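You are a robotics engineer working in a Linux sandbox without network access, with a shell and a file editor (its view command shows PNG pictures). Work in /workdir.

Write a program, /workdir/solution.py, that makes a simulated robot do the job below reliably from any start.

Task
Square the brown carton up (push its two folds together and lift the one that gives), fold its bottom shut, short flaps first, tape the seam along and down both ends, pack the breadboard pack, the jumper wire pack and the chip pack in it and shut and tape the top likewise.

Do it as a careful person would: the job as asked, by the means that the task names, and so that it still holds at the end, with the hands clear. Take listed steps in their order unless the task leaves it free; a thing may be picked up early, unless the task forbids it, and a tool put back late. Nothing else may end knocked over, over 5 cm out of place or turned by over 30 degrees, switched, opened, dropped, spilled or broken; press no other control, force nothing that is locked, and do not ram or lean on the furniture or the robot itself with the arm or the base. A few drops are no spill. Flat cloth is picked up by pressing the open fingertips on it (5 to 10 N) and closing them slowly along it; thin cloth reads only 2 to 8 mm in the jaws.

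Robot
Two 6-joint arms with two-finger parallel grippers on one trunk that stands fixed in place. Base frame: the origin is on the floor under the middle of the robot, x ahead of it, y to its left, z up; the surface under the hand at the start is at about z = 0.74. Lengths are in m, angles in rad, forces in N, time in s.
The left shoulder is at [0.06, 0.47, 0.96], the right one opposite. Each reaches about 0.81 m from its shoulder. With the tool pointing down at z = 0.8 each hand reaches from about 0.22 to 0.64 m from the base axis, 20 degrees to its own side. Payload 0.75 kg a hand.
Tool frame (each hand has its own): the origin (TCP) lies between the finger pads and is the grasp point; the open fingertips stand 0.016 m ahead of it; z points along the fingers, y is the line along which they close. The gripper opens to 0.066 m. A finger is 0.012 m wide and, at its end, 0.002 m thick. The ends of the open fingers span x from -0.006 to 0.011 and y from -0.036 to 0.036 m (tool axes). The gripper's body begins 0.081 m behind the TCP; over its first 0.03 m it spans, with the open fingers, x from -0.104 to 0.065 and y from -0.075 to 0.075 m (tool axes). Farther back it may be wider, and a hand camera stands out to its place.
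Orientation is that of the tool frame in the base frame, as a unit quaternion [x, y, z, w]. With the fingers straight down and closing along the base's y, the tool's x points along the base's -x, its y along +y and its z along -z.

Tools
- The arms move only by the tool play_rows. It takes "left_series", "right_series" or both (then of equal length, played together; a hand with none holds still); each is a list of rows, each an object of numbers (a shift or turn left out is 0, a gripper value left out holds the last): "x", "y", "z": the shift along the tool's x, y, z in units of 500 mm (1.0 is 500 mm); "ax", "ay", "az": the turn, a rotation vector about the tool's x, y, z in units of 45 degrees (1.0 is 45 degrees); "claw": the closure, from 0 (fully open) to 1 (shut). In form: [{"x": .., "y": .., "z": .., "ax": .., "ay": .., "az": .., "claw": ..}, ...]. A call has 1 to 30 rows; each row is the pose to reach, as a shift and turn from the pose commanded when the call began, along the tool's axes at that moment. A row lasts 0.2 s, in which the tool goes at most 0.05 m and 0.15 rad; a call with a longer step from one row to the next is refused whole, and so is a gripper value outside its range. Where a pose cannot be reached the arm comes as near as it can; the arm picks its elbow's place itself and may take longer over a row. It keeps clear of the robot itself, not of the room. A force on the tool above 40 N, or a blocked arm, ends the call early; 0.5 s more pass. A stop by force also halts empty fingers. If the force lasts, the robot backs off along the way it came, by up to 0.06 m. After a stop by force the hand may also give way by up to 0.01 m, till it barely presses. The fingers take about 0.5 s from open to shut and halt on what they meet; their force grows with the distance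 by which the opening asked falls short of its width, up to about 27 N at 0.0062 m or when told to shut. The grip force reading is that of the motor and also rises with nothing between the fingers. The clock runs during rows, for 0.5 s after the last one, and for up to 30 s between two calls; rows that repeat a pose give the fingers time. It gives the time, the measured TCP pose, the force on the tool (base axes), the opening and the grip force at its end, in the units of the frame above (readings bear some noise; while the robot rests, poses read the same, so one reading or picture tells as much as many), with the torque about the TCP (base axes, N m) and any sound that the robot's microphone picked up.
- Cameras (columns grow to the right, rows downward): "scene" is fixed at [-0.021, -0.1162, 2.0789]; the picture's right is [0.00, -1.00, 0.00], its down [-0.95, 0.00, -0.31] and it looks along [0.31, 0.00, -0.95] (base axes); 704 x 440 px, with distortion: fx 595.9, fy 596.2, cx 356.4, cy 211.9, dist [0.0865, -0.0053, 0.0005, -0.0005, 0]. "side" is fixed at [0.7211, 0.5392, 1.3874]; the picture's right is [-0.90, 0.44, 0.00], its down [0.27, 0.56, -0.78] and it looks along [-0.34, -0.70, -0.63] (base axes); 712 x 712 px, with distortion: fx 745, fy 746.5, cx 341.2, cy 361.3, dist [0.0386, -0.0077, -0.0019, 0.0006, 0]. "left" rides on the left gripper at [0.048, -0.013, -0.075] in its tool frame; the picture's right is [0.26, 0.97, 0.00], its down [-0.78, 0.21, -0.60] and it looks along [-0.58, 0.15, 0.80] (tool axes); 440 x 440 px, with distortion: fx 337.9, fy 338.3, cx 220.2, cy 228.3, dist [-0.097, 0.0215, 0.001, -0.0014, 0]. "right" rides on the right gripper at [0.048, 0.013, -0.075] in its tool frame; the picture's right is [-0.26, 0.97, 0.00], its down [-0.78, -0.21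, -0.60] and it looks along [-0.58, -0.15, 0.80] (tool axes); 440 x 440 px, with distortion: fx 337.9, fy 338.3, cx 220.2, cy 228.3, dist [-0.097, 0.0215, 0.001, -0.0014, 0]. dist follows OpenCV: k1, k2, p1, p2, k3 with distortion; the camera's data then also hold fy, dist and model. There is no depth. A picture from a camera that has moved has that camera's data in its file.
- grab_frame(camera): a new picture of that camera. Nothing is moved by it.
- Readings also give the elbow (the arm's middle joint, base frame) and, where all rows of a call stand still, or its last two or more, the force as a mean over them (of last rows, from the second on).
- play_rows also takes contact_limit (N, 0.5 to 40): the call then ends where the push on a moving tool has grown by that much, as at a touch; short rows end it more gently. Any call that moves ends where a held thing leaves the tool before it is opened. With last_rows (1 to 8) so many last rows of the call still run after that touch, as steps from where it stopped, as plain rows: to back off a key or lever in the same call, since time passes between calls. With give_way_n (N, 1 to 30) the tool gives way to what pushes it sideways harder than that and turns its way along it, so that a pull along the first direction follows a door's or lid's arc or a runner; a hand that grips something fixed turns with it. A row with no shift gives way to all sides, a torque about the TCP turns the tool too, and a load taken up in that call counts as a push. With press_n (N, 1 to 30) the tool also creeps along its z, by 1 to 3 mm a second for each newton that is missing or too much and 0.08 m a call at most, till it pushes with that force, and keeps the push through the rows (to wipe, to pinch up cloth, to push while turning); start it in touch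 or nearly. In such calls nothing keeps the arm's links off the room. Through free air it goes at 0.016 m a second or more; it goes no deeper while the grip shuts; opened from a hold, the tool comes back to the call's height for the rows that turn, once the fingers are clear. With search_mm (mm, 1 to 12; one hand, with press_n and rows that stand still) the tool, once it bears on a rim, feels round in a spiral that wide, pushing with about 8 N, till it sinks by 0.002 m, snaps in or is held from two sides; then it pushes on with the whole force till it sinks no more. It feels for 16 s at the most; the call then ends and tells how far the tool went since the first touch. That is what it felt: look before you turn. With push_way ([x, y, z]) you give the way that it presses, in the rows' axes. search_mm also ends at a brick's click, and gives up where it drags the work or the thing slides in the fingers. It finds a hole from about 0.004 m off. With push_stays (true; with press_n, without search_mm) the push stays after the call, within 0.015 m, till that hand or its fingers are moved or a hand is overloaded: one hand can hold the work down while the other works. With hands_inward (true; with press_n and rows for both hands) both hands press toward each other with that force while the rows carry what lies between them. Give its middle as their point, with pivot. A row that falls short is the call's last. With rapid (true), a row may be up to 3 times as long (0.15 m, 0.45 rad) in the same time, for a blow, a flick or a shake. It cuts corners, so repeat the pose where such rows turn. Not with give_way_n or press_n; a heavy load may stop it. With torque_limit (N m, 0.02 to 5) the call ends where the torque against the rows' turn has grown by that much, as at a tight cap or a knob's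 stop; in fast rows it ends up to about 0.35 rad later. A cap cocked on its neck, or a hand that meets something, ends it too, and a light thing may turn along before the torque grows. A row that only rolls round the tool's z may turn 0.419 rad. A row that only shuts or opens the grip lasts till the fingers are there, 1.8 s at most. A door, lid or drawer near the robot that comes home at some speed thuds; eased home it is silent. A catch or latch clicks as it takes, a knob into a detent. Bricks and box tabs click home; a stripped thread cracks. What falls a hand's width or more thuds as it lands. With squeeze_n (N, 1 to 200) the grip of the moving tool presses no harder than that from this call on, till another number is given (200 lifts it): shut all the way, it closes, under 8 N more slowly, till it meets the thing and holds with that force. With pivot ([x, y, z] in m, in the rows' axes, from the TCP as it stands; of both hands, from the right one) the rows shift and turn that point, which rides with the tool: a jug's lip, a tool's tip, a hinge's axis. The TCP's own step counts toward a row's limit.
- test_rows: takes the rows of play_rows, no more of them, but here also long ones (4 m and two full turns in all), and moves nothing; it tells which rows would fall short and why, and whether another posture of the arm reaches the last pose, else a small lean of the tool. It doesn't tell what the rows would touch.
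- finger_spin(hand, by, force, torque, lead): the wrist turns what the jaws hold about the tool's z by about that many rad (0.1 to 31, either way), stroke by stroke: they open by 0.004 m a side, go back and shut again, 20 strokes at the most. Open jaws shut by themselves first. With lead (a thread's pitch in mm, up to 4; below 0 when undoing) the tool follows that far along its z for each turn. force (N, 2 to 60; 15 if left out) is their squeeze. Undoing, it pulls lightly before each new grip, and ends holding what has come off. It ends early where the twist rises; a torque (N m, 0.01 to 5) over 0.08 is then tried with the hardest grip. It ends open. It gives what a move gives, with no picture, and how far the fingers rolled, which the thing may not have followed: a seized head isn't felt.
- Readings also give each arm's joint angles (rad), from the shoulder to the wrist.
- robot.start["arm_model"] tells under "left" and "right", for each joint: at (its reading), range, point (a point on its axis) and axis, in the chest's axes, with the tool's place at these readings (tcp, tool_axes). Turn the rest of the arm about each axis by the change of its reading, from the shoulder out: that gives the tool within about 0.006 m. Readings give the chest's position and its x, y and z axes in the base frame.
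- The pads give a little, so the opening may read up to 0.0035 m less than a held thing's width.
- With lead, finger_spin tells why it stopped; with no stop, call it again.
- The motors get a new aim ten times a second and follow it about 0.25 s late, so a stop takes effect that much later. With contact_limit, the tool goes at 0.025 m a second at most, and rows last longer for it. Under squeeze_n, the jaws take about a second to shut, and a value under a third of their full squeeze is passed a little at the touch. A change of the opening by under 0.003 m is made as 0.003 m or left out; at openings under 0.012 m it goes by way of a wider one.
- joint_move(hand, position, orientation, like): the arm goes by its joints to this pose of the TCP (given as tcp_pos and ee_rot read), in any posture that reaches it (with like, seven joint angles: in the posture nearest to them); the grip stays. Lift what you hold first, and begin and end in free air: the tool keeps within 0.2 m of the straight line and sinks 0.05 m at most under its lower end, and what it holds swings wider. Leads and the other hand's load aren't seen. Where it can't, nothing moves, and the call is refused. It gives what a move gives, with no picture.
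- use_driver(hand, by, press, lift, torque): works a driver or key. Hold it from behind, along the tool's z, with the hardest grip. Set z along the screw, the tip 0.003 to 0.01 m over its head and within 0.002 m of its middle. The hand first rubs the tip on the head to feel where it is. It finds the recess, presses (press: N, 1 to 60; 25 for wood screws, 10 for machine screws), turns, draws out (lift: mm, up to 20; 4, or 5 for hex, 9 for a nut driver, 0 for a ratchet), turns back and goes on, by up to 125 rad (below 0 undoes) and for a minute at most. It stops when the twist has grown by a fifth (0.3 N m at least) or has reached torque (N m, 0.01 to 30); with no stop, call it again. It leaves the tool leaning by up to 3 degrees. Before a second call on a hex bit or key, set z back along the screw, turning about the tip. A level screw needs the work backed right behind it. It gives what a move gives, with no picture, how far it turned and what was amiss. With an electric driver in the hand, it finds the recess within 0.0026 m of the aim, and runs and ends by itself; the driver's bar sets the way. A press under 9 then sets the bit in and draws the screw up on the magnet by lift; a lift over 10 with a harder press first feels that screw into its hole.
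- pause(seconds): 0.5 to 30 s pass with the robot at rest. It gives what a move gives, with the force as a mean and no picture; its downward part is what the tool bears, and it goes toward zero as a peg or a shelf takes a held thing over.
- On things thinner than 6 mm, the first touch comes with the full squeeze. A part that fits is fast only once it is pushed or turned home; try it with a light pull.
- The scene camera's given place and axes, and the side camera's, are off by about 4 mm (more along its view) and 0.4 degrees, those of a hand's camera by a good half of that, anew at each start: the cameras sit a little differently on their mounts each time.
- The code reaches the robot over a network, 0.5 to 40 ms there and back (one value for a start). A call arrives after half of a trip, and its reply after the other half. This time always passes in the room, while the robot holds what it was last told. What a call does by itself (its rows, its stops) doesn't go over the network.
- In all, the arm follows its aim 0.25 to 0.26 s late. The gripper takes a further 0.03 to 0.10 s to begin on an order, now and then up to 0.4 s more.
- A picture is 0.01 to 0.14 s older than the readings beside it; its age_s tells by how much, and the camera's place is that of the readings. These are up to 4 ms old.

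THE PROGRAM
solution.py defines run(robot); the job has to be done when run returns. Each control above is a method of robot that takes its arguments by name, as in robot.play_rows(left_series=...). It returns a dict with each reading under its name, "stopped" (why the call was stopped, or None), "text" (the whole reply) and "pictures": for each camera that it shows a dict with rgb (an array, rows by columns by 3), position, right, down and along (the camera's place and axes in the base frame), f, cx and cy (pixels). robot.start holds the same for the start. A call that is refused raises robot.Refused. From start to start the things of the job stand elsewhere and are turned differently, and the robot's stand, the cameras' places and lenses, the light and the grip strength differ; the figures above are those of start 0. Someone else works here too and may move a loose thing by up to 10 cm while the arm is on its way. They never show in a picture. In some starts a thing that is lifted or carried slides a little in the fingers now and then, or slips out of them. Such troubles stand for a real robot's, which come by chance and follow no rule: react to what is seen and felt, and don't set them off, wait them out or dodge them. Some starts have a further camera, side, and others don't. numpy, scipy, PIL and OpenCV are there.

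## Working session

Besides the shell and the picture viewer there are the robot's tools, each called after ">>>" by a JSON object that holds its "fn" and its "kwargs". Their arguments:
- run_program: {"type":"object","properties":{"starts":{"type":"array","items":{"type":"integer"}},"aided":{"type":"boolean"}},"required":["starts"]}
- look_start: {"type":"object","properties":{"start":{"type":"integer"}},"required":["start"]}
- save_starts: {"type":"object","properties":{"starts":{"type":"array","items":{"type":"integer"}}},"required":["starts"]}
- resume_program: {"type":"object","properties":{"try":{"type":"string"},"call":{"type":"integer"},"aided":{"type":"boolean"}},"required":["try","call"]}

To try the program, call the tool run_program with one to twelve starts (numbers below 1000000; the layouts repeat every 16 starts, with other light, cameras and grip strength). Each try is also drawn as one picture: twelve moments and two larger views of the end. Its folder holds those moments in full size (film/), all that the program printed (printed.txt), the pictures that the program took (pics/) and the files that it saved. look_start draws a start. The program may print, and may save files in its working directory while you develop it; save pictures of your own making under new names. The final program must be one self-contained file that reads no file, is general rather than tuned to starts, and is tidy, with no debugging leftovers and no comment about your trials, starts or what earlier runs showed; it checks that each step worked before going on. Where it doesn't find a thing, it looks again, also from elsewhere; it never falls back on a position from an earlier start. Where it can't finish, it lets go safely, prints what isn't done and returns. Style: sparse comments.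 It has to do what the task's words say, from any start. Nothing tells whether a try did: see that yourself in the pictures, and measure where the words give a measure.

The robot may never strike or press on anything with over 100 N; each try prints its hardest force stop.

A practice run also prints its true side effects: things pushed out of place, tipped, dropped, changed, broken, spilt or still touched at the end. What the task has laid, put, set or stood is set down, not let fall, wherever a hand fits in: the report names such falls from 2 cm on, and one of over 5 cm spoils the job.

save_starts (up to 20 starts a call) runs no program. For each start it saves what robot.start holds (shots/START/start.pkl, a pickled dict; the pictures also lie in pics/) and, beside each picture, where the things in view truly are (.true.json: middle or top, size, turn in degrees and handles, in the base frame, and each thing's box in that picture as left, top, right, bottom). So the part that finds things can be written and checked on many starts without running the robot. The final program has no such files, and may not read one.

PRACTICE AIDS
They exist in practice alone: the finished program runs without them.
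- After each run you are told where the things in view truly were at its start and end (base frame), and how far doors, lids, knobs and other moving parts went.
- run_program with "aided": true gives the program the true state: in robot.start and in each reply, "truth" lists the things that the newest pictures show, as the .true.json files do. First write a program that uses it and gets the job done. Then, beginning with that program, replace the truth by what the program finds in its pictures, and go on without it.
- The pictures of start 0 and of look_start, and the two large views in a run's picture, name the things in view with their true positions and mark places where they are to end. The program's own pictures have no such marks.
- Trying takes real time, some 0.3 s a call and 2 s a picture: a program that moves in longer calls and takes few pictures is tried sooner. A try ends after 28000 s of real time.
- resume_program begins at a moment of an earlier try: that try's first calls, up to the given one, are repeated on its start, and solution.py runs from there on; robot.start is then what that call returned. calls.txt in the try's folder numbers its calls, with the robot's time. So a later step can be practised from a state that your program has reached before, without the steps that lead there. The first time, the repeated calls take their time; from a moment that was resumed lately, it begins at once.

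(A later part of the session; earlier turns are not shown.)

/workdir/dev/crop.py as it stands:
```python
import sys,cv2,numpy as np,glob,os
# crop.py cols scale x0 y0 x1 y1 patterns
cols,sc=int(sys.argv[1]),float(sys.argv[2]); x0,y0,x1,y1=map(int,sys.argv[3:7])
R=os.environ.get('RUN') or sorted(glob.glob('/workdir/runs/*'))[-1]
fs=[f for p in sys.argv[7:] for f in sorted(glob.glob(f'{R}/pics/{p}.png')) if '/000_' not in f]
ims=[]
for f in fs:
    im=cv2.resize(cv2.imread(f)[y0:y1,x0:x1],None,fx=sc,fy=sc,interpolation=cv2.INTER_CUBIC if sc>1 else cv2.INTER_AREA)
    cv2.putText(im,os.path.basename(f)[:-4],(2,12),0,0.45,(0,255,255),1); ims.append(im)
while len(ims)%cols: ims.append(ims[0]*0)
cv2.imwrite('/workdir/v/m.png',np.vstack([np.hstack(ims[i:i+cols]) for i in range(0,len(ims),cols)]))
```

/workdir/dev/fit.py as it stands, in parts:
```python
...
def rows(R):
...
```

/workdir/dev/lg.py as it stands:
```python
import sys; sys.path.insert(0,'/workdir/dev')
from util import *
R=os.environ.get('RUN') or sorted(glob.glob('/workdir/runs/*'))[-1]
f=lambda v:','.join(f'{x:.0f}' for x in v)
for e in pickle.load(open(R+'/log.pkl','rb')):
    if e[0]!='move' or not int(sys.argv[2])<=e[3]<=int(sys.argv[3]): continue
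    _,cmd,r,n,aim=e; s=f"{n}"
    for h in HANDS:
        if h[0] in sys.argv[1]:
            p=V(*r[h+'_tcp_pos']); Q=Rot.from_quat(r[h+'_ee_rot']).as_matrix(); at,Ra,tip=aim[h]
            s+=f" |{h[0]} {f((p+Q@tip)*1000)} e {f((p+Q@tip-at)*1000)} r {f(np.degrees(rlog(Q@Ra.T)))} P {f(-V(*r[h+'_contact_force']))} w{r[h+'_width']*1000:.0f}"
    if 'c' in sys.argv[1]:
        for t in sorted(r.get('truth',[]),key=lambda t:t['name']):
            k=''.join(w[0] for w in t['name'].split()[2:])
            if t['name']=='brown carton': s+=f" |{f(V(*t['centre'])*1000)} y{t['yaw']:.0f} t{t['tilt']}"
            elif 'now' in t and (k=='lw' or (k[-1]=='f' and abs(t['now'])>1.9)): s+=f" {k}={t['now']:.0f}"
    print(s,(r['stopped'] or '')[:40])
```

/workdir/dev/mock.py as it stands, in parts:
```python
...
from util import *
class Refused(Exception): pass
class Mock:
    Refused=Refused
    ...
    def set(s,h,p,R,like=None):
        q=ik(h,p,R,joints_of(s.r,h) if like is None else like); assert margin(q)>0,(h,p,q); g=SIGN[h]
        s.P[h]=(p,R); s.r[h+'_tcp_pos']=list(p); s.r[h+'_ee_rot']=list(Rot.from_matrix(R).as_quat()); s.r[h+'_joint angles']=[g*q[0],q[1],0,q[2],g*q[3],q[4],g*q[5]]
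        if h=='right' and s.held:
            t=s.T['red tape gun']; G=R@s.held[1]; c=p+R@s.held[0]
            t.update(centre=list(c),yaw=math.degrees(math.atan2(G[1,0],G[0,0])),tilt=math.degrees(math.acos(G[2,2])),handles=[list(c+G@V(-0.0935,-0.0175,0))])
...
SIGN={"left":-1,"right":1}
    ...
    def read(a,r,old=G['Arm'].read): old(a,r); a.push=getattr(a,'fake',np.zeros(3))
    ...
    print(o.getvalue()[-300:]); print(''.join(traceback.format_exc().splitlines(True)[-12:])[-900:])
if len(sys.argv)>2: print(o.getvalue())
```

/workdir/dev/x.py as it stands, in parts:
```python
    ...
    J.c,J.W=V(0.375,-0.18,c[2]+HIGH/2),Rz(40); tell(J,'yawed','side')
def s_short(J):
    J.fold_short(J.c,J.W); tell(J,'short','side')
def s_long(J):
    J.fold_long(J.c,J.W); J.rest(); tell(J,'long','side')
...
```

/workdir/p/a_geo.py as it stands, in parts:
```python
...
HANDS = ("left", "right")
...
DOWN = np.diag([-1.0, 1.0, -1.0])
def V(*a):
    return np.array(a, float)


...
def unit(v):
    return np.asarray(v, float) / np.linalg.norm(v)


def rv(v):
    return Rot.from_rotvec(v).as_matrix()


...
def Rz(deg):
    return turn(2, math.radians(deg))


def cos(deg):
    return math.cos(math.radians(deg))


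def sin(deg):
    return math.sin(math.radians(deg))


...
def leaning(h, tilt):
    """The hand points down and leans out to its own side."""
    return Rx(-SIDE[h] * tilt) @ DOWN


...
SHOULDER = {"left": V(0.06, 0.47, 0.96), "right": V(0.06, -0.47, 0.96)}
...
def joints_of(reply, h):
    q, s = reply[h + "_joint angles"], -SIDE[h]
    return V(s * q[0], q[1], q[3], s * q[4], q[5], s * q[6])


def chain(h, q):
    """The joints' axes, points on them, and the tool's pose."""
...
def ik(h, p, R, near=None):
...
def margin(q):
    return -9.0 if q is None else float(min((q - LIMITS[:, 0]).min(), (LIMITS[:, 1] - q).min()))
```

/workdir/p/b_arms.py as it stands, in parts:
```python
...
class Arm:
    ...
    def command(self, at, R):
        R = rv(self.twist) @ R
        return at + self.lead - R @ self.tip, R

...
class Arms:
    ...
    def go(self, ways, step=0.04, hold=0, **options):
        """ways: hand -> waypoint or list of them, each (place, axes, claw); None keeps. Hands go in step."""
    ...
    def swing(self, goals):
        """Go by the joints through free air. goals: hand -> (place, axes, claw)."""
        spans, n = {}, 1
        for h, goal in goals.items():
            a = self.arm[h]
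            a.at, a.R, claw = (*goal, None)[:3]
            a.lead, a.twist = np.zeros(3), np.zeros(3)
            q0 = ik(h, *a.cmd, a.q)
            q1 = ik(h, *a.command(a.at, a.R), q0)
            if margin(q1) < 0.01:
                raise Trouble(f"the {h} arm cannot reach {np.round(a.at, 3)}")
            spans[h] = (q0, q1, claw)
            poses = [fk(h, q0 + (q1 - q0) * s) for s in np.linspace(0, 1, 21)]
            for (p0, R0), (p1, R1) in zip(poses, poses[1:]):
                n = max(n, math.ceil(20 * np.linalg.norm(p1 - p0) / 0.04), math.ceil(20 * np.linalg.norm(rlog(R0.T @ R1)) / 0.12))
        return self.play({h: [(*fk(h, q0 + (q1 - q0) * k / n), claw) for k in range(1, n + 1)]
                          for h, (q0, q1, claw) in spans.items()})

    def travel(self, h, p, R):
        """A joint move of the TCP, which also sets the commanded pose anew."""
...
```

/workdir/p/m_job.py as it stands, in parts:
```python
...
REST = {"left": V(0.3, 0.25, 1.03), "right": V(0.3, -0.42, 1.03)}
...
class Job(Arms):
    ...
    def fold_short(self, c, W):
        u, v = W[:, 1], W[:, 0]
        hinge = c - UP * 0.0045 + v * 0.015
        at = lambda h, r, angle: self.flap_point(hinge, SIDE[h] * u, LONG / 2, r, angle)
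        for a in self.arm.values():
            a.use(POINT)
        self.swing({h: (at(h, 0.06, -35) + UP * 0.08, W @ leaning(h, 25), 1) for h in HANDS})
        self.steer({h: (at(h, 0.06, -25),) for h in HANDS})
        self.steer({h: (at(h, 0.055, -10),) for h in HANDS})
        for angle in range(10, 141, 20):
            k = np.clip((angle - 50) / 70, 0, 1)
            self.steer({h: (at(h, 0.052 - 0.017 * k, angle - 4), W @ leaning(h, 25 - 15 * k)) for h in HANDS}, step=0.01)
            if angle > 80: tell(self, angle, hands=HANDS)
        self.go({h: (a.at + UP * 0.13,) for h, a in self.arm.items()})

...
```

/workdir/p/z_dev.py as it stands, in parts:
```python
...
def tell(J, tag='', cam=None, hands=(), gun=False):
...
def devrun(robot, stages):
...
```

>>> {"fn": "resume_program", "kwargs": {"try": "028_start6", "call": 66, "aided": true}}

```text
start 6: the program ran to its end; ended at 114 s after 42 calls; force stops 0; side effects: none; picture: runs/031_start6/film.png
truly, at the start (base frame, m): brown carton middle [0.311, -0.117, 0.742], turned -91.0 degrees; breadboard pack middle [0.513, 0.094, 0.75], turned -108.0 degrees; brown carton inside top [0.267, -0.116, 0.813], turned -91.0 degrees; jumper wire pack middle [0.334, 0.111, 0.753], turned 100.0 degrees; chip pack middle [0.224, 0.051, 0.752], turned 103.0 degrees; brown carton back wall middle [0.308, -0.257, 0.751], turned to 178.0 degrees (shut 90.0, open 0.0); brown carton back top flap middle [0.395, -0.259, 0.751], turned to 0.0 degrees (shut 90.0, open 0.0); brown carton back bottom flap middle [0.222, -0.255, 0.751], turned to 0.0 degrees (shut 90.0, open 0.0); brown carton front top flap middle [0.398, -0.119, 0.742], turned to 0.0 degrees (shut 90.0, open 0.0); brown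 carton left wall middle [0.312, -0.087, 0.748], turned to 2.0 degrees (shut 90.0, open 0.0); brown carton left top flap middle [0.394, -0.089, 0.748], turned to 0.0 degrees (shut 90.0, open 0.0); brown carton front bottom flap middle [0.225, -0.115, 0.742], turned to 0.0 degrees (shut 90.0, open 0.0); brown carton left bottom flap middle [0.23, -0.085, 0.748], turned to 0.0 degrees (shut 90.0, open 0.0); red tape gun middle [0.502, -0.425, 0.769], turned 23.0 degrees; red meter lead middle [0.57, 0.408, 0.806]; black meter lead middle [0.577, 0.406, 0.806]
truly, at the end (base frame, m): brown carton middle [0.312, -0.217, 0.861], turned -43.0 degrees; breadboard pack middle [0.513, 0.094, 0.75], turned -108.0 degrees; brown carton inside top [0.36, -0.164, 0.906], turned -43.0 degrees; jumper wire pack middle [0.334, 0.111, 0.753], turned 100.0 degrees; chip pack middle [0.224, 0.051, 0.752], turned 103.0 degrees; brown carton right bottom flap middle [0.446, -0.246, 0.944], turned to -0.0 degrees (shut 90.0, open 0.0); brown carton left bottom flap middle [0.297, -0.108, 0.944], turned to 0.0 degrees (shut 90.0, open 0.0); brown carton right wall middle [0.446, -0.246, 0.861], turned to 76.1 degrees (shut 90.0, open 0.0); brown carton left wall middle [0.297, -0.108, 0.861], turned to 76.1 degrees (shut 90.0, open 0.0); brown carton back bottom flap middle [0.431, -0.137, 0.948], turned to 0.0 degrees (shut 90.0, open 0.0); brown carton front bottom flap middle [0.312, -0.217, 0.948], turned to 0.1 degrees (shut 90.0, open 0.0); brown carton back wall middle [0.431, -0.137, 0.861], turned to 103.9 degrees (shut 90.0, open 0.0); brown carton right top flap middle [0.446, -0.246, 0.779], turned to -0.0 degrees (shut 90.0, open 0.0); brown carton left top flap middle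 [0.297, -0.108, 0.779], turned to 0.0 degrees (shut 90.0, open 0.0); red tape gun middle [0.502, -0.425, 0.769], turned 23.0 degrees; brown carton back top flap middle [0.431, -0.137, 0.775], turned to -0.0 degrees (shut 90.0, open 0.0)
truly, parts that move: brown carton back wall turns from 90 (shut) to 0 (open) degrees: 178 at the start, 88 to 178 on the way, 103.9 at the end; brown carton back top flap turns from 90 (shut) to 0 (open) degrees: 0 at the start, -0.3 to 1.1 on the way, -0 at the end; brown carton back bottom flap turns from 90 (shut) to 0 (open) degrees: 0 at the start, 0 to 0 on the way, 0 at the end; brown carton front top flap turns from 90 (shut) to 0 (open) degrees: 0 at the start, -0.3 to 1.3 on the way, 1.2 at the end; brown carton left wall turns from 90 (shut) to 0 (open) degrees: 2 at the start, 2 to 92 on the way, 76.1 at the end; brown carton left top flap turns from 90 (shut) to 0 (open) degrees: 0 at the start, 0 to 0 on the way, 0 at the end; brown carton front bottom flap turns from 90 (shut) to 0 (open) degrees: 0 at the start, 0 to 0.1 on the way, 0.1 at the end; brown carton left bottom flap turns from 90 (shut) to 0 (open) degrees: 0 at the start, 0 to 0 on the way, 0 at the end
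<turned@83> lw=87 | 271,-158,914 y-88 t89 | L 356,-55,900 e -4,1,0 P 1,-9,2 | R 359,-268,899 e -1,-4,-1 P -0,8,3 
<down@85> lw=88 | 273,-157,879 y-89 t89 | L 358,-54,866 e -2,2,4 P 2,-9,-2 | R 361,-267,864 e 1,-3,2 P 2,7,-0 
<free@88> lw=82 | 275,-155,861 y-83 t90 
346,-146,861 -83.0 90
<10@101> lw=81 | 297,-192,873 y-72 t90 | L 349,-81,871 e -8,-3,-15 P 2,-9,3 | R 388,-283,891 e -5,-0,5 P -0,8,-1 
<20@102> lw=79 | 301,-213,878 y-60 t89 | L 333,-93,890 e -7,-10,4 P 3,-5,4 | R 409,-286,886 e -1,-9,0 P -1,7,-0 
<30@103> lw=77 | 303,-222,876 y-49 t89 | L 315,-96,887 e -8,-6,1 P 4,-3,3 | R 424,-275,886 e -2,-5,-0 P -2,6,-2 
<40@104> lw=76 | 308,-232,882 y-38 t89 | L 300,-103,897 e -9,-2,11 P 6,-8,-1 | R 438,-262,885 e -4,-3,-1 P -3,5,-1 
<yawed@108> lw=76 | 312,-217,861 y-43 t90
```

```bash
cd /workdir && python3 - <<'E'
s=open('/workdir/dev/x.py').read()
s=s.replace("def s_short(J):\n","def s_short(J):\n    J.c,J.W=V(0.3715,-0.177,0.9115),Rz(45)\n").replace("[:4])","[:6])")
open('/workdir/dev/x.py','w').write(s)
s=open('/workdir/p/m_job.py').read()
s=s.replace('''            if angle > 80: tell(self, angle, hands=HANDS)''','''            if angle > 40: tell(self, angle, "side" if angle in (90, 130) else None)''')
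open('/workdir/p/m_job.py','w').write(s)
E
./mk dev/x.py 31 end short; python3 dev/mock.py 6
```

```text
resume 031_start6 108
<50@114> lw=2 | 311,-117,742 y-91 t0 

  File "/workdir/solution.py", line 432, in fold_short
    self.steer({h: (at(h, 0.052 - 0.017 * k, angle - 4), W @ leaning(h, 25 - 15 * k)) for h in HANDS}, step=0.01)
    ~~~~~~~~~~^^^^^^^^^^^^^^^^^^^^^^^^^^^^^^^^^^^^^^^^^^^^^^^^^^^^^^^^^^^^^^^^^^^^^^^^^^^^^^^^^^^^^^^^^^^^^^^^^^^
  File "/workdir/solution.py", line 243, in steer
    return self.go(ways, step, **options)
           ~~~~~~~^^^^^^^^^^^^^^^^^^^^^^^
  File "/workdir/solution.py", line 237, in go
    return self.play({h: path + path[-1:] * hold for h, path in paths.items()}, **options)
           ~~~~~~~~~^^^^^^^^^^^^^^^^^^^^^^^^^^^^^^^^^^^^^^^^^^^^^^^^^^^^^^^^^^^^^^^^^^^^^^
  File "/workdir/solution.py", line 195, in play
    raise Trouble(f"the {h} arm cannot reach {np.round(p, 3)}")
Trouble: the left arm cannot reach [ 0.339 -0.123  0.937]
```

```bash
cd /workdir && sed -i 's/W @ leaning(h, 25 - 15 \* k)/W @ leaning(h, 32 - 10 * k)/; s/W @ leaning(h, 25), 1)/W @ leaning(h, 32), 1)/; s/self.go({h: (a.at + UP \* 0.13,) for h, a in self.arm.items()})/self.go({h: (a.at + UP * 0.11 + SIDE[h] * u * 0.02, W @ leaning(h, 35)) for h, a in self.arm.items()})/' p/m_job.py; ./mk dev/x.py 31 end short; python3 dev/mock.py 6
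```

```text
resume 031_start6 108
lw=2 | 311,-117,742 y-91 t0 
<90@117> lw=2 | 311,-117,742 y-91 t0 
<110@118> lw=2 | 311,-117,742 y-91 t0 
<130@120> lw=2 | 311,-117,742 y-91 t0 
<short@122> lw=2 | 311,-117,742 y-91 t0 
<long@132> lw=2 | 311,-117,742 y-91 t0 | L 376,-156,916 e -0,-0,0 P -0,-0,-5 | R 367,-198,916 e 0,0,0 P -0,-0,-5 

  File "/workdir/solution.py", line 493, in devrun
    mark(J, name); f(J)
                   ~^^^
  File "/workdir/solution.py", line 527, in s_long
    J.fold_long(J.c,J.W); J.rest(); tell(J,'long','side')
                          ~~~~~~^^
  File "/workdir/solution.py", line 309, in rest
    self.swing({h: (REST[h], DOWN) for h in hands})
    ~~~~~~~~~~^^^^^^^^^^^^^^^^^^^^^^^^^^^^^^^^^^^^^
  File "/workdir/solution.py", line 281, in swing
    raise Trouble(f"the {h} arm cannot reach {np.round(a.at, 3)}")
Trouble: the left arm cannot reach [0.3  0.25 1.03]
```

```bash
cd /workdir && python3 - <<'E'
s=open('/workdir/p/b_arms.py').read()
s=s.replace("            q1 = ik(h, *a.command(a.at, a.R), q0)\n","            q1 = ik(h, *a.command(a.at, a.R))\n            if margin(q1) < 0.01:\n                q1 = ik(h, *a.command(a.at, a.R), V(0, 0, 0, 0, -99, 0))\n")
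open('/workdir/p/b_arms.py','w').write(s)
s=open('/workdir/dev/mock.py').read()
s=s.replace("g=SIGN[h]\n","g=SIGN[h]\n        if like is None and (abs(q[4])<0.2 or np.abs(q-joints_of(s.r,h)).max()>0.4): WARN.append((round(s.r['time_s']),h[0],round(q[4],2)))\n",1).replace("class Refused","WARN=[]\nclass Refused")
s=s.replace("if len(sys.argv)>2","w={}\nfor t,h,q in WARN: w[t,h]=min(w.get((t,h),9),abs(q))\nif w: print('singular:',' '.join(f'{t}{h}:{q}' for (t,h),q in w.items())[:400])\nif len(sys.argv)>2")
open('/workdir/dev/mock.py','w').write(s)
E
./mk dev/x.py 31 end short; python3 dev/mock.py 6
```

```text
resume 031_start6 108
mock ok, t=29
singular: 0l:0.02
```

>>> {"fn": "resume_program", "kwargs": {"try": "031_start6", "call": 108, "aided": true}}

```text
start 6: the program ran to its end; ended at 149 s after 28 calls; force stops 1, the hardest at 42 N; side effects: none; picture: runs/032_start6/film.png
truly, at the start (base frame, m): brown carton middle [0.311, -0.117, 0.742], turned -91.0 degrees; breadboard pack middle [0.513, 0.094, 0.75], turned -108.0 degrees; brown carton inside top [0.267, -0.116, 0.813], turned -91.0 degrees; jumper wire pack middle [0.334, 0.111, 0.753], turned 100.0 degrees; chip pack middle [0.224, 0.051, 0.752], turned 103.0 degrees; brown carton back wall middle [0.308, -0.257, 0.751], turned to 178.0 degrees (shut 90.0, open 0.0); brown carton back top flap middle [0.395, -0.259, 0.751], turned to 0.0 degrees (shut 90.0, open 0.0); brown carton back bottom flap middle [0.222, -0.255, 0.751], turned to 0.0 degrees (shut 90.0, open 0.0); brown carton front top flap middle [0.398, -0.119, 0.742], turned to 0.0 degrees (shut 90.0, open 0.0); brown carton left wall middle [0.312, -0.087, 0.748], turned to 2.0 degrees (shut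 90.0, open 0.0); brown carton left top flap middle [0.394, -0.089, 0.748], turned to 0.0 degrees (shut 90.0, open 0.0); brown carton front bottom flap middle [0.225, -0.115, 0.742], turned to 0.0 degrees (shut 90.0, open 0.0); brown carton left bottom flap middle [0.23, -0.085, 0.748], turned to 0.0 degrees (shut 90.0, open 0.0); red tape gun middle [0.502, -0.425, 0.769], turned 23.0 degrees; red meter lead middle [0.57, 0.408, 0.806]; black meter lead middle [0.577, 0.406, 0.806]
truly, at the end (base frame, m): brown carton middle [0.401, -0.193, 0.861], turned -34.0 degrees; breadboard pack middle [0.513, 0.094, 0.75], turned -108.0 degrees; brown carton inside top [0.44, -0.134, 0.906], turned -34.0 degrees; jumper wire pack middle [0.334, 0.111, 0.753], turned 100.0 degrees; chip pack middle [0.224, 0.051, 0.752], turned 103.0 degrees; brown carton front bottom flap middle [0.401, -0.193, 0.948], turned to 1.4 degrees (shut 90.0, open 0.0); brown carton right bottom flap middle [0.502, -0.173, 0.923], turned to 65.0 degrees (shut 90.0, open 0.0); red tape gun middle [0.502, -0.425, 0.769], turned 23.0 degrees; brown carton left bottom flap middle [0.387, -0.1, 0.908], turned to 90.9 degrees (shut 90.0, open 0.0); brown carton front top flap middle [0.4, -0.194, 0.775], turned to -0.8 degrees (shut 90.0, open 0.0); brown carton right wall middle [0.528, -0.192, 0.861], turned to 87.2 degrees (shut 90.0, open 0.0); brown carton left wall middle [0.359, -0.079, 0.861], turned to 87.2 degrees (shut 90.0, open 0.0); red meter lead middle [0.57, 0.408, 0.806]; black meter lead middle [0.577, 0.406, 0.806]; brown carton back bottom flap middle [0.486, -0.078, 0.948], turned to 0.6 degrees (shut 90.0, open 0.0); red meter probe middle [0.596, 0.41, 0.806], turned -90.0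 degrees
truly, parts that move: brown carton back wall turns from 90 (shut) to 0 (open) degrees: 178 at the start, 87.2 to 178 on the way, 92.8 at the end; brown carton back top flap turns from 90 (shut) to 0 (open) degrees: 0 at the start, -18 to 3.8 on the way, -2.4 at the end; brown carton back bottom flap turns from 90 (shut) to 0 (open) degrees: 0 at the start, -9.4 to 8.4 on the way, 0.6 at the end; brown carton front top flap turns from 90 (shut) to 0 (open) degrees: 0 at the start, -1.5 to 5.6 on the way, -0.8 at the end; brown carton left wall turns from 90 (shut) to 0 (open) degrees: 2 at the start, 2 to 92.8 on the way, 87.2 at the end; brown carton left top flap turns from 90 (shut) to 0 (open) degrees: 0 at the start, 0 to 0 on the way, -0 at the end; brown carton front bottom flap turns from 90 (shut) to 0 (open) degrees: 0 at the start, -8.1 to 8.3 on the way, 1.4 at the end; brown carton left bottom flap turns from 90 (shut) to 0 (open) degrees: 0 at the start, 0 to 142 on the way, 90.9 at the end
<50@115> bbf=-9 fbf=-8 lbf=40 lw=77 rbf=44 | 316,-229,861 y-41 t90 
<70@116> btf=3 lbf=78 lw=87 rbf=69 | 329,-230,861 y-41 t90 
<90@118> btf=4 lbf=97 lw=91 rbf=73 | 341,-233,861 y-43 t90 
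<110@119> lbf=136 lw=92 rbf=83 | 353,-246,861 y-42 t90 
<130@121> lbf=142 lw=93 rbf=128 | 351,-246,869 y-41 t90 
<short@123> lbf=75 lw=90 rbf=65 | 343,-228,861 y-29 t90 
STOP@129 stopped in row 3 (left hand): the force on the tool passed its limit a
<long@133> btf=-2 fbf=6 lbf=93 lw=87 rbf=65 | 401,-199,861 y-35 t90 | L 380,-154,917 e 4,2,2 P -0,-4,-3 | R 368,-199,916 e 1,-0,0 P 3,3,-2 
<long@136> lbf=91 lw=87 rbf=65 | 401,-193,861 y-34 t90
```

```bash
cd /workdir && python3 dev/lg.py lr 109 122 | sed 's/ w[0-9]*//g; s/ r [-0-9,]*//g'; python3 dev/crop.py 5 0.7 60 0 560 500 '*_side'
```

```text
109 |l 235,-106,1026 e -52,-34,-10 P 2,-4,1 |r 477,-266,1012 e 0,-5,-24 P -3,-0,0 
110 |l 284,-70,1027 e -3,1,-9 P 1,-4,2 |r 479,-262,1017 e 1,-0,-19 P 0,-0,1 
111 |l 294,-78,964 e 1,-0,2 P 1,0,-2 |r 471,-256,959 e -0,-1,-2 P -5,-2,-2 
112 |l 304,-86,956 e -0,3,-5 P 1,-4,0 |r 459,-244,960 e -0,-0,-1 P -5,-1,-0 
113 |l 312,-100,956 e -3,-1,-3 P 3,-7,-1 |r 453,-239,959 e 4,-6,0 P -5,-0,-0 
114 |l 317,-115,954 e -11,-3,0 P 7,-10,-2 |r 448,-238,956 e 11,-17,2 P -8,4,-3 
115 |l 328,-128,948 e -10,-6,5 P 8,-12,-5 |r 439,-226,946 e 13,-15,3 P -11,8,-4 
116 |l 348,-126,928 e 6,1,1 P 4,-6,-3 |r 405,-183,929 e -17,23,3 P -3,-2,-1 
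117 |l 359,-121,914 e 18,5,4 P 0,-3,-3 |r 402,-180,916 e -21,28,6 P 2,-6,-5 
119 |l 355,-116,902 e 18,5,5 P -3,0,-4 |r 412,-190,901 e -15,22,5 P 7,-10,-4 
120 |l 347,-115,900 e 16,1,14 P -4,2,-13 |r 430,-215,886 e -3,2,0 P 4,-4,-1 
122 |l 307,-105,971 e -10,-3,-26 P -2,5,-2 |r 461,-256,991 e 14,-24,-5 P 4,2,1 
```

View /workdir/v/m.png

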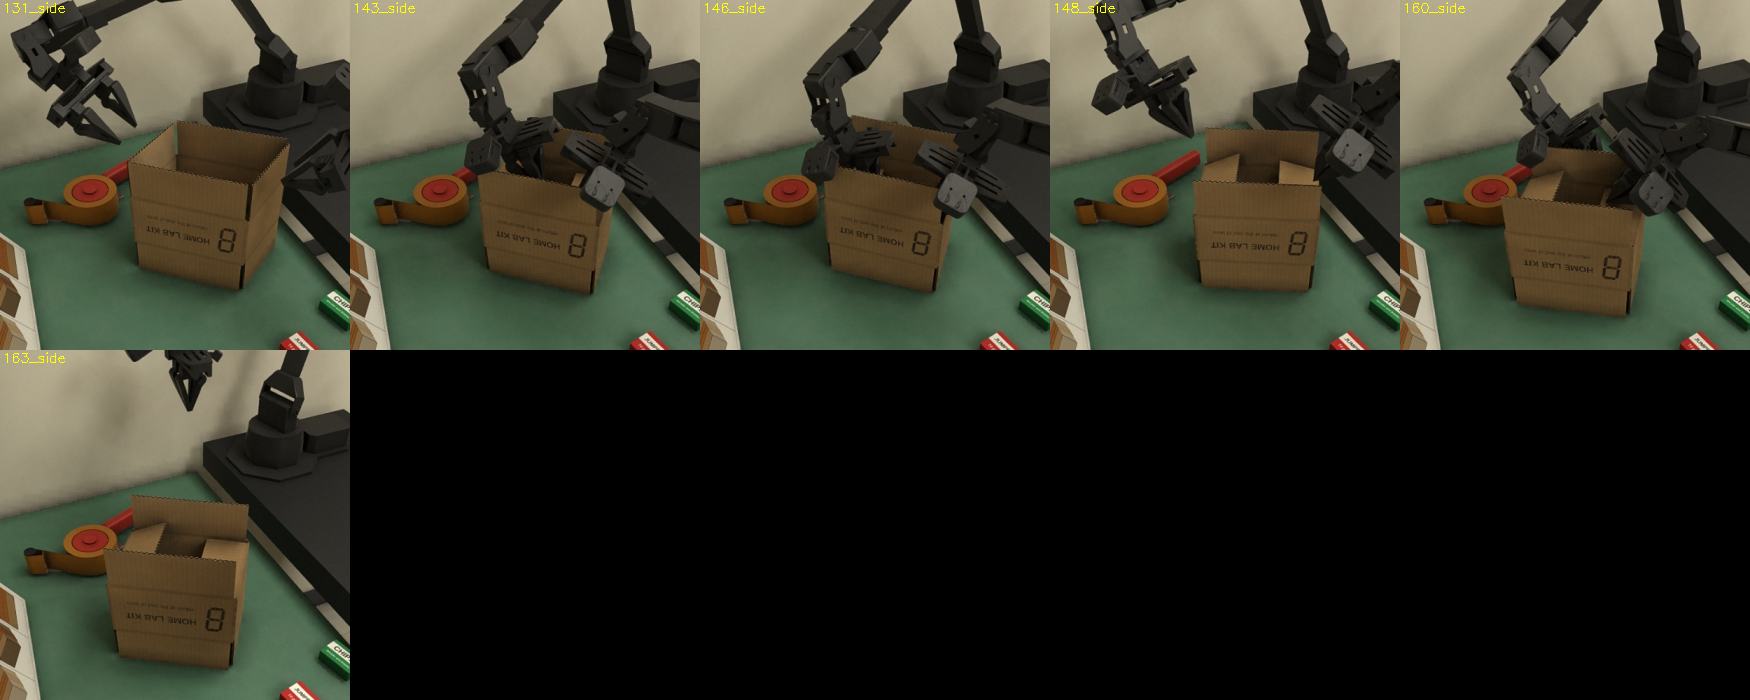

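```bash
cd /workdir
cat > dev/cal.py <<'E'
def s_home(J):
    for h in HANDS: J.travel(h, REST[h], DOWN)
def s_cal(J):
    rng=np.random.default_rng(1)
    for k in range(22):
        g={}
        for h in HANDS:
            while True:
                p=V(rng.uniform(0.3,0.5),rng.uniform(0,0.25) if h=='left' else rng.uniform(-0.45,-0.25),rng.uniform(0.93,1.05))
                R=Rz(rng.uniform(-30,30))@leaning(h,rng.uniform(0,80))@Rz(rng.uniform(-60,60)); q=ik(h,p,R)
                if margin(q)>0.3 and q[4]>0.4 and np.linalg.norm(p-R[:,2]*0.2-SHOULDER[h])<0.56 and (p-R[:,2]*0.2)[1]>-0.52: g[h]=(p,R); break
        J.swing(g)
        if k%3==0: J.go({h:() for h in HANDS},hold=4)
        for m in range(4):
            s=(0.003,0.006,0.012,0.02)[rng.integers(4)]
            J.go({h:(a.at+unit(rng.normal(size=3))*s,rv(rng.normal(size=3)*s)@a.R) for h,a in J.arm.items()},0.01)
def run(robot): devrun(robot,[('home',s_home),('cal',s_cal)])
E
./mk dev/cal.py; python3 dev/mock.py 6
```

```text
mock ok, t=150
```

>>> {"fn": "run_program", "kwargs": {"starts": [1,22]}}

```text
start 1: the program ran to its end; ended at 158 s after 120 calls; force stops 0; side effects: none; picture: runs/033_start1/film.png
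truly, at the start (base frame, m): brown carton middle [0.415, -0.155, 0.742], turned -73.0 degrees; breadboard pack middle [0.439, 0.085, 0.75], turned 136.0 degrees; brown carton inside top [0.373, -0.168, 0.813], turned -73.0 degrees; jumper wire pack middle [0.254, -0.019, 0.753], turned 93.0 degrees; chip pack middle [0.602, 0.031, 0.752], turned -34.0 degrees; brown carton left bottom flap middle [0.327, -0.15, 0.748], turned to 0.0 degrees (shut 90.0, open 0.0); brown carton front bottom flap middle [0.333, -0.18, 0.742], turned to 0.0 degrees (shut 90.0, open 0.0); brown carton back bottom flap middle [0.374, -0.314, 0.751], turned to 0.0 degrees (shut 90.0, open 0.0); brown carton left wall middle [0.406, -0.126, 0.748], turned to 2.0 degrees (shut 90.0, open 0.0); brown carton back wall middle [0.456, -0.288, 0.751], turned to 178.0 degrees (shut 90.0, open 0.0); brown carton left top flap middle [0.485, -0.102, 0.748], turned to 0.0 degrees (shut 90.0, open 0.0); brown carton front top flap middle [0.498, -0.129, 0.742], turned to 0.0 degrees (shut 90.0, open 0.0); brown carton back top flap middle [0.539, -0.263, 0.751], turned to 0.0 degrees (shut 90.0, open 0.0); red meter lead middle [0.57, 0.358, 0.806]; black meter lead middle [0.577, 0.356, 0.806]; red tape gun middle [0.521, -0.517, 0.769], turned 12.0 degrees
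truly, at the end (base frame, m): brown carton middle [0.415, -0.155, 0.742], turned -73.0 degrees; breadboard pack middle [0.439, 0.085, 0.75], turned 136.0 degrees; brown carton inside top [0.373, -0.168, 0.813], turned -73.0 degrees; jumper wire pack middle [0.254, -0.019, 0.753], turned 93.0 degrees; chip pack middle [0.602, 0.031, 0.752], turned -34.0 degrees; brown carton back bottom flap middle [0.374, -0.314, 0.751], turned to 0.0 degrees (shut 90.0, open 0.0); brown carton back wall middle [0.456, -0.288, 0.751], turned to 178.0 degrees (shut 90.0, open 0.0); brown carton front bottom flap middle [0.333, -0.18, 0.742], turned to 0.0 degrees (shut 90.0, open 0.0); red meter lead middle [0.57, 0.358, 0.806]; black meter lead middle [0.577, 0.356, 0.806]; brown carton left bottom flap middle [0.327, -0.15, 0.748], turned to 0.0 degrees (shut 90.0, open 0.0); brown carton left wall middle [0.406, -0.126, 0.748], turned to 2.0 degrees (shut 90.0, open 0.0); brown carton back top flap middle [0.539, -0.263, 0.751], turned to 0.0 degrees (shut 90.0, open 0.0); black meter probe middle [0.596, 0.415, 0.806], turned -90.0 degrees; brown carton front top flap middle [0.498, -0.129, 0.742], turned to 0.0 degrees (shut 90.0, open 0.0); brown carton left top flap middle [0.485, -0.102, 0.748], turned to 0.0 degrees (shut 90.0, open 0.0)
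truly, parts that move: brown carton left bottom flap turns from 90 (shut) to 0 (open) degrees: 0 at the start, 0 to 0 on the way, 0 at the end; brown carton front bottom flap turns from 90 (shut) to 0 (open) degrees: 0 at the start, 0 to 0 on the way, 0 at the end; brown carton back bottom flap turns from 90 (shut) to 0 (open) degrees: 0 at the start, 0 to 0 on the way, 0 at the end; brown carton left wall turns from 90 (shut) to 0 (open) degrees: 2 at the start, 2 to 2 on the way, 2 at the end; brown carton back wall turns from 90 (shut) to 0 (open) degrees: 178 at the start, 178 to 178 on the way, 178 at the end; brown carton left top flap turns from 90 (shut) to 0 (open) degrees: 0 at the start, 0 to 0 on the way, 0 at the end; brown carton front top flap turns from 90 (shut) to 0 (open) degrees: 0 at the start, 0 to 0 on the way, 0 at the end; brown carton back top flap turns from 90 (shut) to 0 (open) degrees: 0 at the start, 0 to 0 on the way, 0 at the end

start 22: the program ran to its end; ended at 158 s after 120 calls; force stops 0; side effects: none; picture: runs/033_start22/film.png
truly, at the start (base frame, m): brown carton middle [0.311, -0.117, 0.742], turned -91.0 degrees; breadboard pack middle [0.513, 0.094, 0.75], turned -108.0 degrees; brown carton inside top [0.267, -0.116, 0.813], turned -91.0 degrees; jumper wire pack middle [0.334, 0.111, 0.753], turned 100.0 degrees; chip pack middle [0.224, 0.051, 0.752], turned 103.0 degrees; brown carton back top flap middle [0.395, -0.259, 0.751], turned to 0.0 degrees (shut 90.0, open 0.0); red tape gun middle [0.502, -0.425, 0.769], turned 23.0 degrees; brown carton back wall middle [0.308, -0.257, 0.751], turned to 178.0 degrees (shut 90.0, open 0.0); brown carton front top flap middle [0.398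, -0.119, 0.742], turned to 0.0 degrees (shut 90.0, open 0.0); brown carton back bottom flap middle [0.222, -0.255, 0.751], turned to 0.0 degrees (shut 90.0, open 0.0); brown carton left top flap middle [0.394, -0.089, 0.748], turned to 0.0 degrees (shut 90.0, open 0.0); brown carton left wall middle [0.312, -0.087, 0.748], turned to 2.0 degrees (shut 90.0, open 0.0); brown carton left bottom flap middle [0.23, -0.085, 0.748], turned to 0.0 degrees (shut 90.0, open 0.0); brown carton front bottom flap middle [0.225, -0.115, 0.742], turned to 0.0 degrees (shut 90.0, open 0.0); red meter lead middle [0.57, 0.408, 0.806]; black meter lead middle [0.577, 0.406, 0.806]
truly, at the end (base frame, m): brown carton middle [0.311, -0.117, 0.742], turned -91.0 degrees; breadboard pack middle [0.513, 0.094, 0.75], turned -108.0 degrees; brown carton inside top [0.267, -0.116, 0.813], turned -91.0 degrees; jumper wire pack middle [0.334, 0.111, 0.753], turned 100.0 degrees; chip pack middle [0.224, 0.051, 0.752], turned 103.0 degrees; brown carton back wall middle [0.308, -0.257, 0.751], turned to 178.0 degrees (shut 90.0, open 0.0); brown carton back top flap middle [0.395, -0.259, 0.751], turned to 0.0 degrees (shut 90.0, open 0.0); brown carton back bottom flap middle [0.222, -0.255, 0.751], turned to 0.0 degrees (shut 90.0, open 0.0); red tape gun middle [0.502, -0.425, 0.769], turned 23.0 degrees; red meter lead middle [0.57, 0.408, 0.806]; black meter lead middle [0.577, 0.406, 0.806]; brown carton front top flap middle [0.398, -0.119, 0.742], turned to 0.0 degrees (shut 90.0, open 0.0); brown carton left wall middle [0.312, -0.087, 0.748], turned to 2.0 degrees (shut 90.0, open 0.0); red meter probe middle [0.596, 0.41, 0.806], turned -90.0 degrees; brown carton left top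 flap middle [0.394, -0.089, 0.748], turned to 0.0 degrees (shut 90.0, open 0.0); brown carton front bottom flap middle [0.225, -0.115, 0.742], turned to 0.0 degrees (shut 90.0, open 0.0)
truly, parts that move: brown carton back top flap turns from 90 (shut) to 0 (open) degrees: 0 at the start, 0 to 0 on the way, 0 at the end; brown carton back wall turns from 90 (shut) to 0 (open) degrees: 178 at the start, 178 to 178 on the way, 178 at the end; brown carton front top flap turns from 90 (shut) to 0 (open) degrees: 0 at the start, 0 to 0 on the way, 0 at the end; brown carton back bottom flap turns from 90 (shut) to 0 (open) degrees: 0 at the start, 0 to 0 on the way, 0 at the end; brown carton left top flap turns from 90 (shut) to 0 (open) degrees: 0 at the start, 0 to 0 on the way, 0 at the end; brown carton left wall turns from 90 (shut) to 0 (open) degrees: 2 at the start, 2 to 2 on the way, 2 at the end; brown carton left bottom flap turns from 90 (shut) to 0 (open) degrees: 0 at the start, 0 to 0 on the way, 0 at the end; brown carton front bottom flap turns from 90 (shut) to 0 (open) degrees: 0 at the start, 0 to 0 on the way, 0 at the end
```

```bash
cd /workdir
cat > /tmp/f.py <<'E'
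import sys; sys.path.insert(0,'/workdir/dev')
from fit import *
np.set_printoptions(precision=1,suppress=True,linewidth=200)
for R in ('runs/033_start1','runs/033_start22'):
  D=rows(R)
  for h,d in D.items():
    e,tau,dq,q=d[:,:6],d[:,6:12],d[:,12:18],d[:,18:]
    print(R[-7:],h,len(d))
    for j in range(6):
        mv=np.abs(dq[:,j])>0.004
        pf=q[:,1]+q[:,2]-np.pi/2
        hz=np.array([chain(h,x)[3][:,2]@V(np.cos(x[0]),np.sin(x[0]),0) for x in q])
        X=np.c_[np.sign(dq[:,j]),np.ones(len(d)),np.sin(q[:,1]+0.2),np.cos(pf),hz][:,:(5 if j in(1,2) else 2)]
        c=np.linalg.lstsq(X[mv],e[mv,j],rcond=None)[0]; r=(e[:,j]-X@c)
        ct=np.linalg.lstsq(X[mv],tau[mv,j],rcond=None)[0]; rt=(tau[:,j]-X@ct)
        print('  j',j,'e',c*1000,'sd %.1f/%.1f'%(e[mv,j].std()*1000,r[mv].std()*1000),'| tau',ct*100,'sd %.2f/%.2f'%(tau[mv,j].std(),rt[mv].std()),'still',(~mv).sum())
E
python3 /tmp/f.py; python3 - <<'E'
import sys; sys.path.insert(0,'/workdir/dev')
from fit import *
np.set_printoptions(precision=0,suppress=True,linewidth=200)
d=rows('runs/033_start1')['left']
for r in d[:22]: print(r[12:17]*1000,r[:5]*1000,r[6:9]*10)
E
```

```text
_start1 left 111
  j 0 e [2.9 1. ] sd 3.8/2.5 | tau [-1.3 -3.7] sd 0.34/0.34 still 37
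  j 1 e [ 12.9   4.9  -8.9 -16.2  -5.3] sd 13.2/3.1 | tau [ 17.2  21.7 -82.1  13.6 -28.7] sd 0.43/0.39 still 47
  j 2 e [  7.9  -4.9 -13.   -1.1   7.4] sd 10.2/5.1 | tau [ 80.2 -42.9   7.4  39.7   4.7] sd 0.88/0.38 still 23
  j 3 e [ 3.1 -3.7] sd 5.5/4.6 | tau [-4.1 -0.9] sd 0.13/0.12 still 33
  j 4 e [3.2 0.5] sd 5.5/4.5 | tau [-23.   -5.7] sd 0.54/0.49 still 25
  j 5 e [2.3 2.8] sd 5.7/5.2 | tau [-0.1 -0.3] sd 0.02/0.02 still 16
_start1 right 110
  j 0 e [2.6 1.2] sd 3.2/2.0 | tau [9.9 3.1] sd 0.33/0.32 still 29
  j 1 e [ 10.6   7.1 -11.  -18.9   0.4] sd 10.6/3.2 | tau [ 13.8  50.3  -2.8 -61.9  -9.1] sd 0.26/0.21 still 41
  j 2 e [ 7.2 -6.9 -4.6  1.8 -6.5] sd 8.1/3.6 | tau [ 54.6   0.8 -30.6   2.5  -1. ] sd 0.59/0.25 still 28
  j 3 e [4.  4.5] sd 5.5/3.8 | tau [ 2.8 -0. ] sd 0.12/0.12 still 39
  j 4 e [ 3.5 -0.8] sd 5.1/3.8 | tau [-10.5   7.1] sd 0.36/0.34 still 21
  j 5 e [ 2.8 -1.5] sd 5.3/4.6 | tau [0.7 0.3] sd 0.02/0.02 still 22
start22 left 111
  j 0 e [2.4 0.7] sd 3.3/2.3 | tau [ 3.2 -1.9] sd 0.31/0.31 still 33
  j 1 e [ 13.4  -6.2 -15.4  -2.9  -0.4] sd 13.5/4.0 | tau [ 17.3  56.4 -49.8 -48.8  -7.5] sd 0.39/0.35 still 45
  j 2 e [ 7.9 -3.7  2.4 -8.2  3.1] sd 9.1/4.6 | tau [72.7 -6.7  5.7 -4.8 16.6] sd 0.79/0.31 still 24
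  j 3 e [ 3.4 -4.4] sd 5.4/4.2 | tau [-3.5 -1.4] sd 0.12/0.11 still 30
  j 4 e [3.4 0.3] sd 5.9/4.9 | tau [-22.9  -7.4] sd 0.50/0.45 still 29
  j 5 e [2.3 2.4] sd 5.3/4.8 | tau [-0.5  0.4] sd 0.03/0.03 still 18
start22 right 110
  j 0 e [2.6 0.5] sd 3.9/2.9 | tau [1.2 4.6] sd 0.33/0.33 still 26
  j 1 e [ 10.7  -6.3 -12.6  -3.1  -3.4] sd 10.6/3.2 | tau [  6.5  32.9 -10.7 -41.4   2.7] sd 0.28/0.27 still 44
  j 2 e [ 9.1  1.4  3.  -9.6  6.3] sd 9.9/3.6 | tau [ 75.5 -17.6 -31.2  25.2  11.2] sd 0.79/0.26 still 33
  j 3 e [3.6 4. ] sd 5.2/3.7 | tau [-1.6 -1.3] sd 0.17/0.17 still 34
  j 4 e [ 4.2 -0.9] sd 5.9/4.1 | tau [-10.3   8.1] sd 0.41/0.39 still 29
  j 5 e [ 3.6 -2.1] sd 6.0/4.8 | tau [0.1 0.1] sd 0.02/0.02 still 27
[-1. -2.  5. -0. -3.] [  2. -22.  -0.  -1.  -3.] [-0.  2. 11.]
[ 263.  129.  180. -346. -656.] [ 3. -6.  2. -7. -5.] [2. 3. 3.]
[-12.   2.  36.  -2.  -4.] [ 0. -3.  3. -6. -2.] [-1.  4.  4.]
[-2.  1. -1.  2.  4.] [ -1. -10.   1.  -3.   4.] [-2.  3.  8.]
[-0. -5. 21. -4. -0.] [  6. -23.  -2.  -4.   7.] [-2. -4.  7.]
[ 14.  35.  -0. -23. -33.] [  9.  -2. -11. -11.  -0.] [ 4. -2. -5.]
[-225.  489. -908.   69.  191.] [ -0.  -3. -22.   1.  -1.] [  0.  -4. -11.]
[ -3.  23. -30.   3.   6.] [ -4.  -5. -19.   3.   4.] [  7.   0. -10.]
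[-1. -0.  1. -1. -1.] [-1. -7. -7. -3. -3.] [-1. -1. -3.]
[-25.   1. -30.  25.  18.] [ -5. -10. -19.   5.   0.] [-3. -0. -8.]
[ -5. -30.  60.   6. -50.] [ -6. -38.  -1.   4.  -6.] [-3.  1. 12.]
[  537.  -592.   994. -1000.   -11.] [  5. -20.  -2.  -7.   5.] [-5. -2.  7.]
[ 13.  -2.  14. -10.   6.] [  6. -16.  -4.  -4.   8.] [-5. -3.  5.]
[ 2. -0. -0. -1.  6.] [  0.  -8. -10. -12.  -1.] [1. 0. 1.]
[-13. -19.  30. -12. -15.] [ -3. -21.   2. -13.  -5.] [-4. -2.  6.]
[ -4.  39. -20.  57.  -8.] [  5.  -2. -18.  -1.   4.] [ 5.  2. -9.]
[-351.  327. -372.  334.  139.] [  8.  -0. -26.   2.  13.] [ 4.  1. -9.]
[  0.   1. -11.   2.   5.] [  2.  -5. -21.  -5.   9.] [ 6. -0. -6.]
[-42.   6. -17. -11.  -5.] [  1.  -6. -18.  -5.   4.] [  5.  -1. -10.]
[ 47.  23.  11. -63.   3.] [ 4. -2. -3. -5.  9.] [3. 5. 3.]
[-21.  -0. -10.  -2. -12.] [ -3. -17. -23.   2.  -4.] [ 3. -7. -8.]
[-283. -205.   10.  798. -168.] [ -4. -26.  -2.   1.  -4.] [-3.  1. 10.]
```

```bash
cd /workdir && cat > /tmp/f.py <<'E'
import sys; sys.path.insert(0,'/workdir/dev')
from fit import *
np.set_printoptions(precision=1,suppress=True,linewidth=200)
for R in sorted(glob.glob('runs/*')):
  if R[5:8] not in ('018','022','026','028','030','031','032'): continue
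  D=rows(R)
  for h,d in D.items():
    if len(d)<10: continue
    e,tau,dq,q=d[:,:6],d[:,6:12],d[:,12:18],d[:,18:]
    s=''
    for j in range(6):
        off=[0,-0.013,-0.010,0,0,0][j]; th=[1.2,2.5,2,0.6,0.8,0.15][j]
        m=(np.abs(tau[:,j])>th)&(np.abs(e[:,j])<0.2)
        if m.sum()<4: s+=' | -'; continue
        k=tau[m,j]/(e[m,j]-off); s+=' | %d: %.0f [%.0f %.0f]'%(m.sum(),np.median(k),*np.percentile(k,[20,80]))
    print(R[5:8],h[0],s)
E
python3 /tmp/f.py
```

```text
018 r  | - | 24: 235 [183 339] | 24: 189 [162 218] | 30: 109 [65 244] | 6: 183 [99 334] | 37: 9 [7 10]
022 l  | 119: 74 [63 85] | 150: 168 [105 229] | 66: 312 [184 507] | 65: 60 [49 107] | 113: 132 [-15 248] | 33: 9 [7 11]
022 r  | 155: 66 [59 76] | 40: 175 [127 314] | 50: 354 [219 826] | 142: 73 [58 116] | 116: 130 [98 175] | 46: 10 [7 17]
026 l  | 19: 68 [57 77] | 16: 398 [179 875] | 7: 193 [183 234] | 4: 374 [153 470] | 14: 159 [86 453] | 4: 10 [7 15]
026 r  | 21: 68 [61 81] | 13: 104 [92 125] | 13: 847 [336 1870] | 22: 75 [49 103] | 13: 142 [100 221] | -
028 l  | 19: 71 [62 84] | 8: 723 [366 757] | 11: 251 [187 347] | - | 5: 249 [153 385] | -
028 r  | 18: 68 [58 71] | 12: 184 [152 195] | 5: 427 [336 523] | 20: 87 [68 129] | 17: 135 [113 251] | -
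030 l  | 7: 73 [62 74] | - | - | - | - | -
030 r  | 7: 80 [67 91] | - | - | - | - | -
031 l  | 21: 72 [64 83] | 4: 86 [82 90] | 9: 158 [-368 224] | - | 8: 202 [114 529] | -
031 r  | 23: 68 [55 86] | - | - | - | 4: 220 [185 3738] | -
032 l  | 8: 91 [68 146] | 7: 249 [224 330] | 6: 253 [160 285] | 4: 77 [65 98] | 8: 168 [-33 302] | -
032 r  | 5: 67 [61 79] | - | - | 5: 62 [48 74] | 8: -75 [-566 172] | -
```

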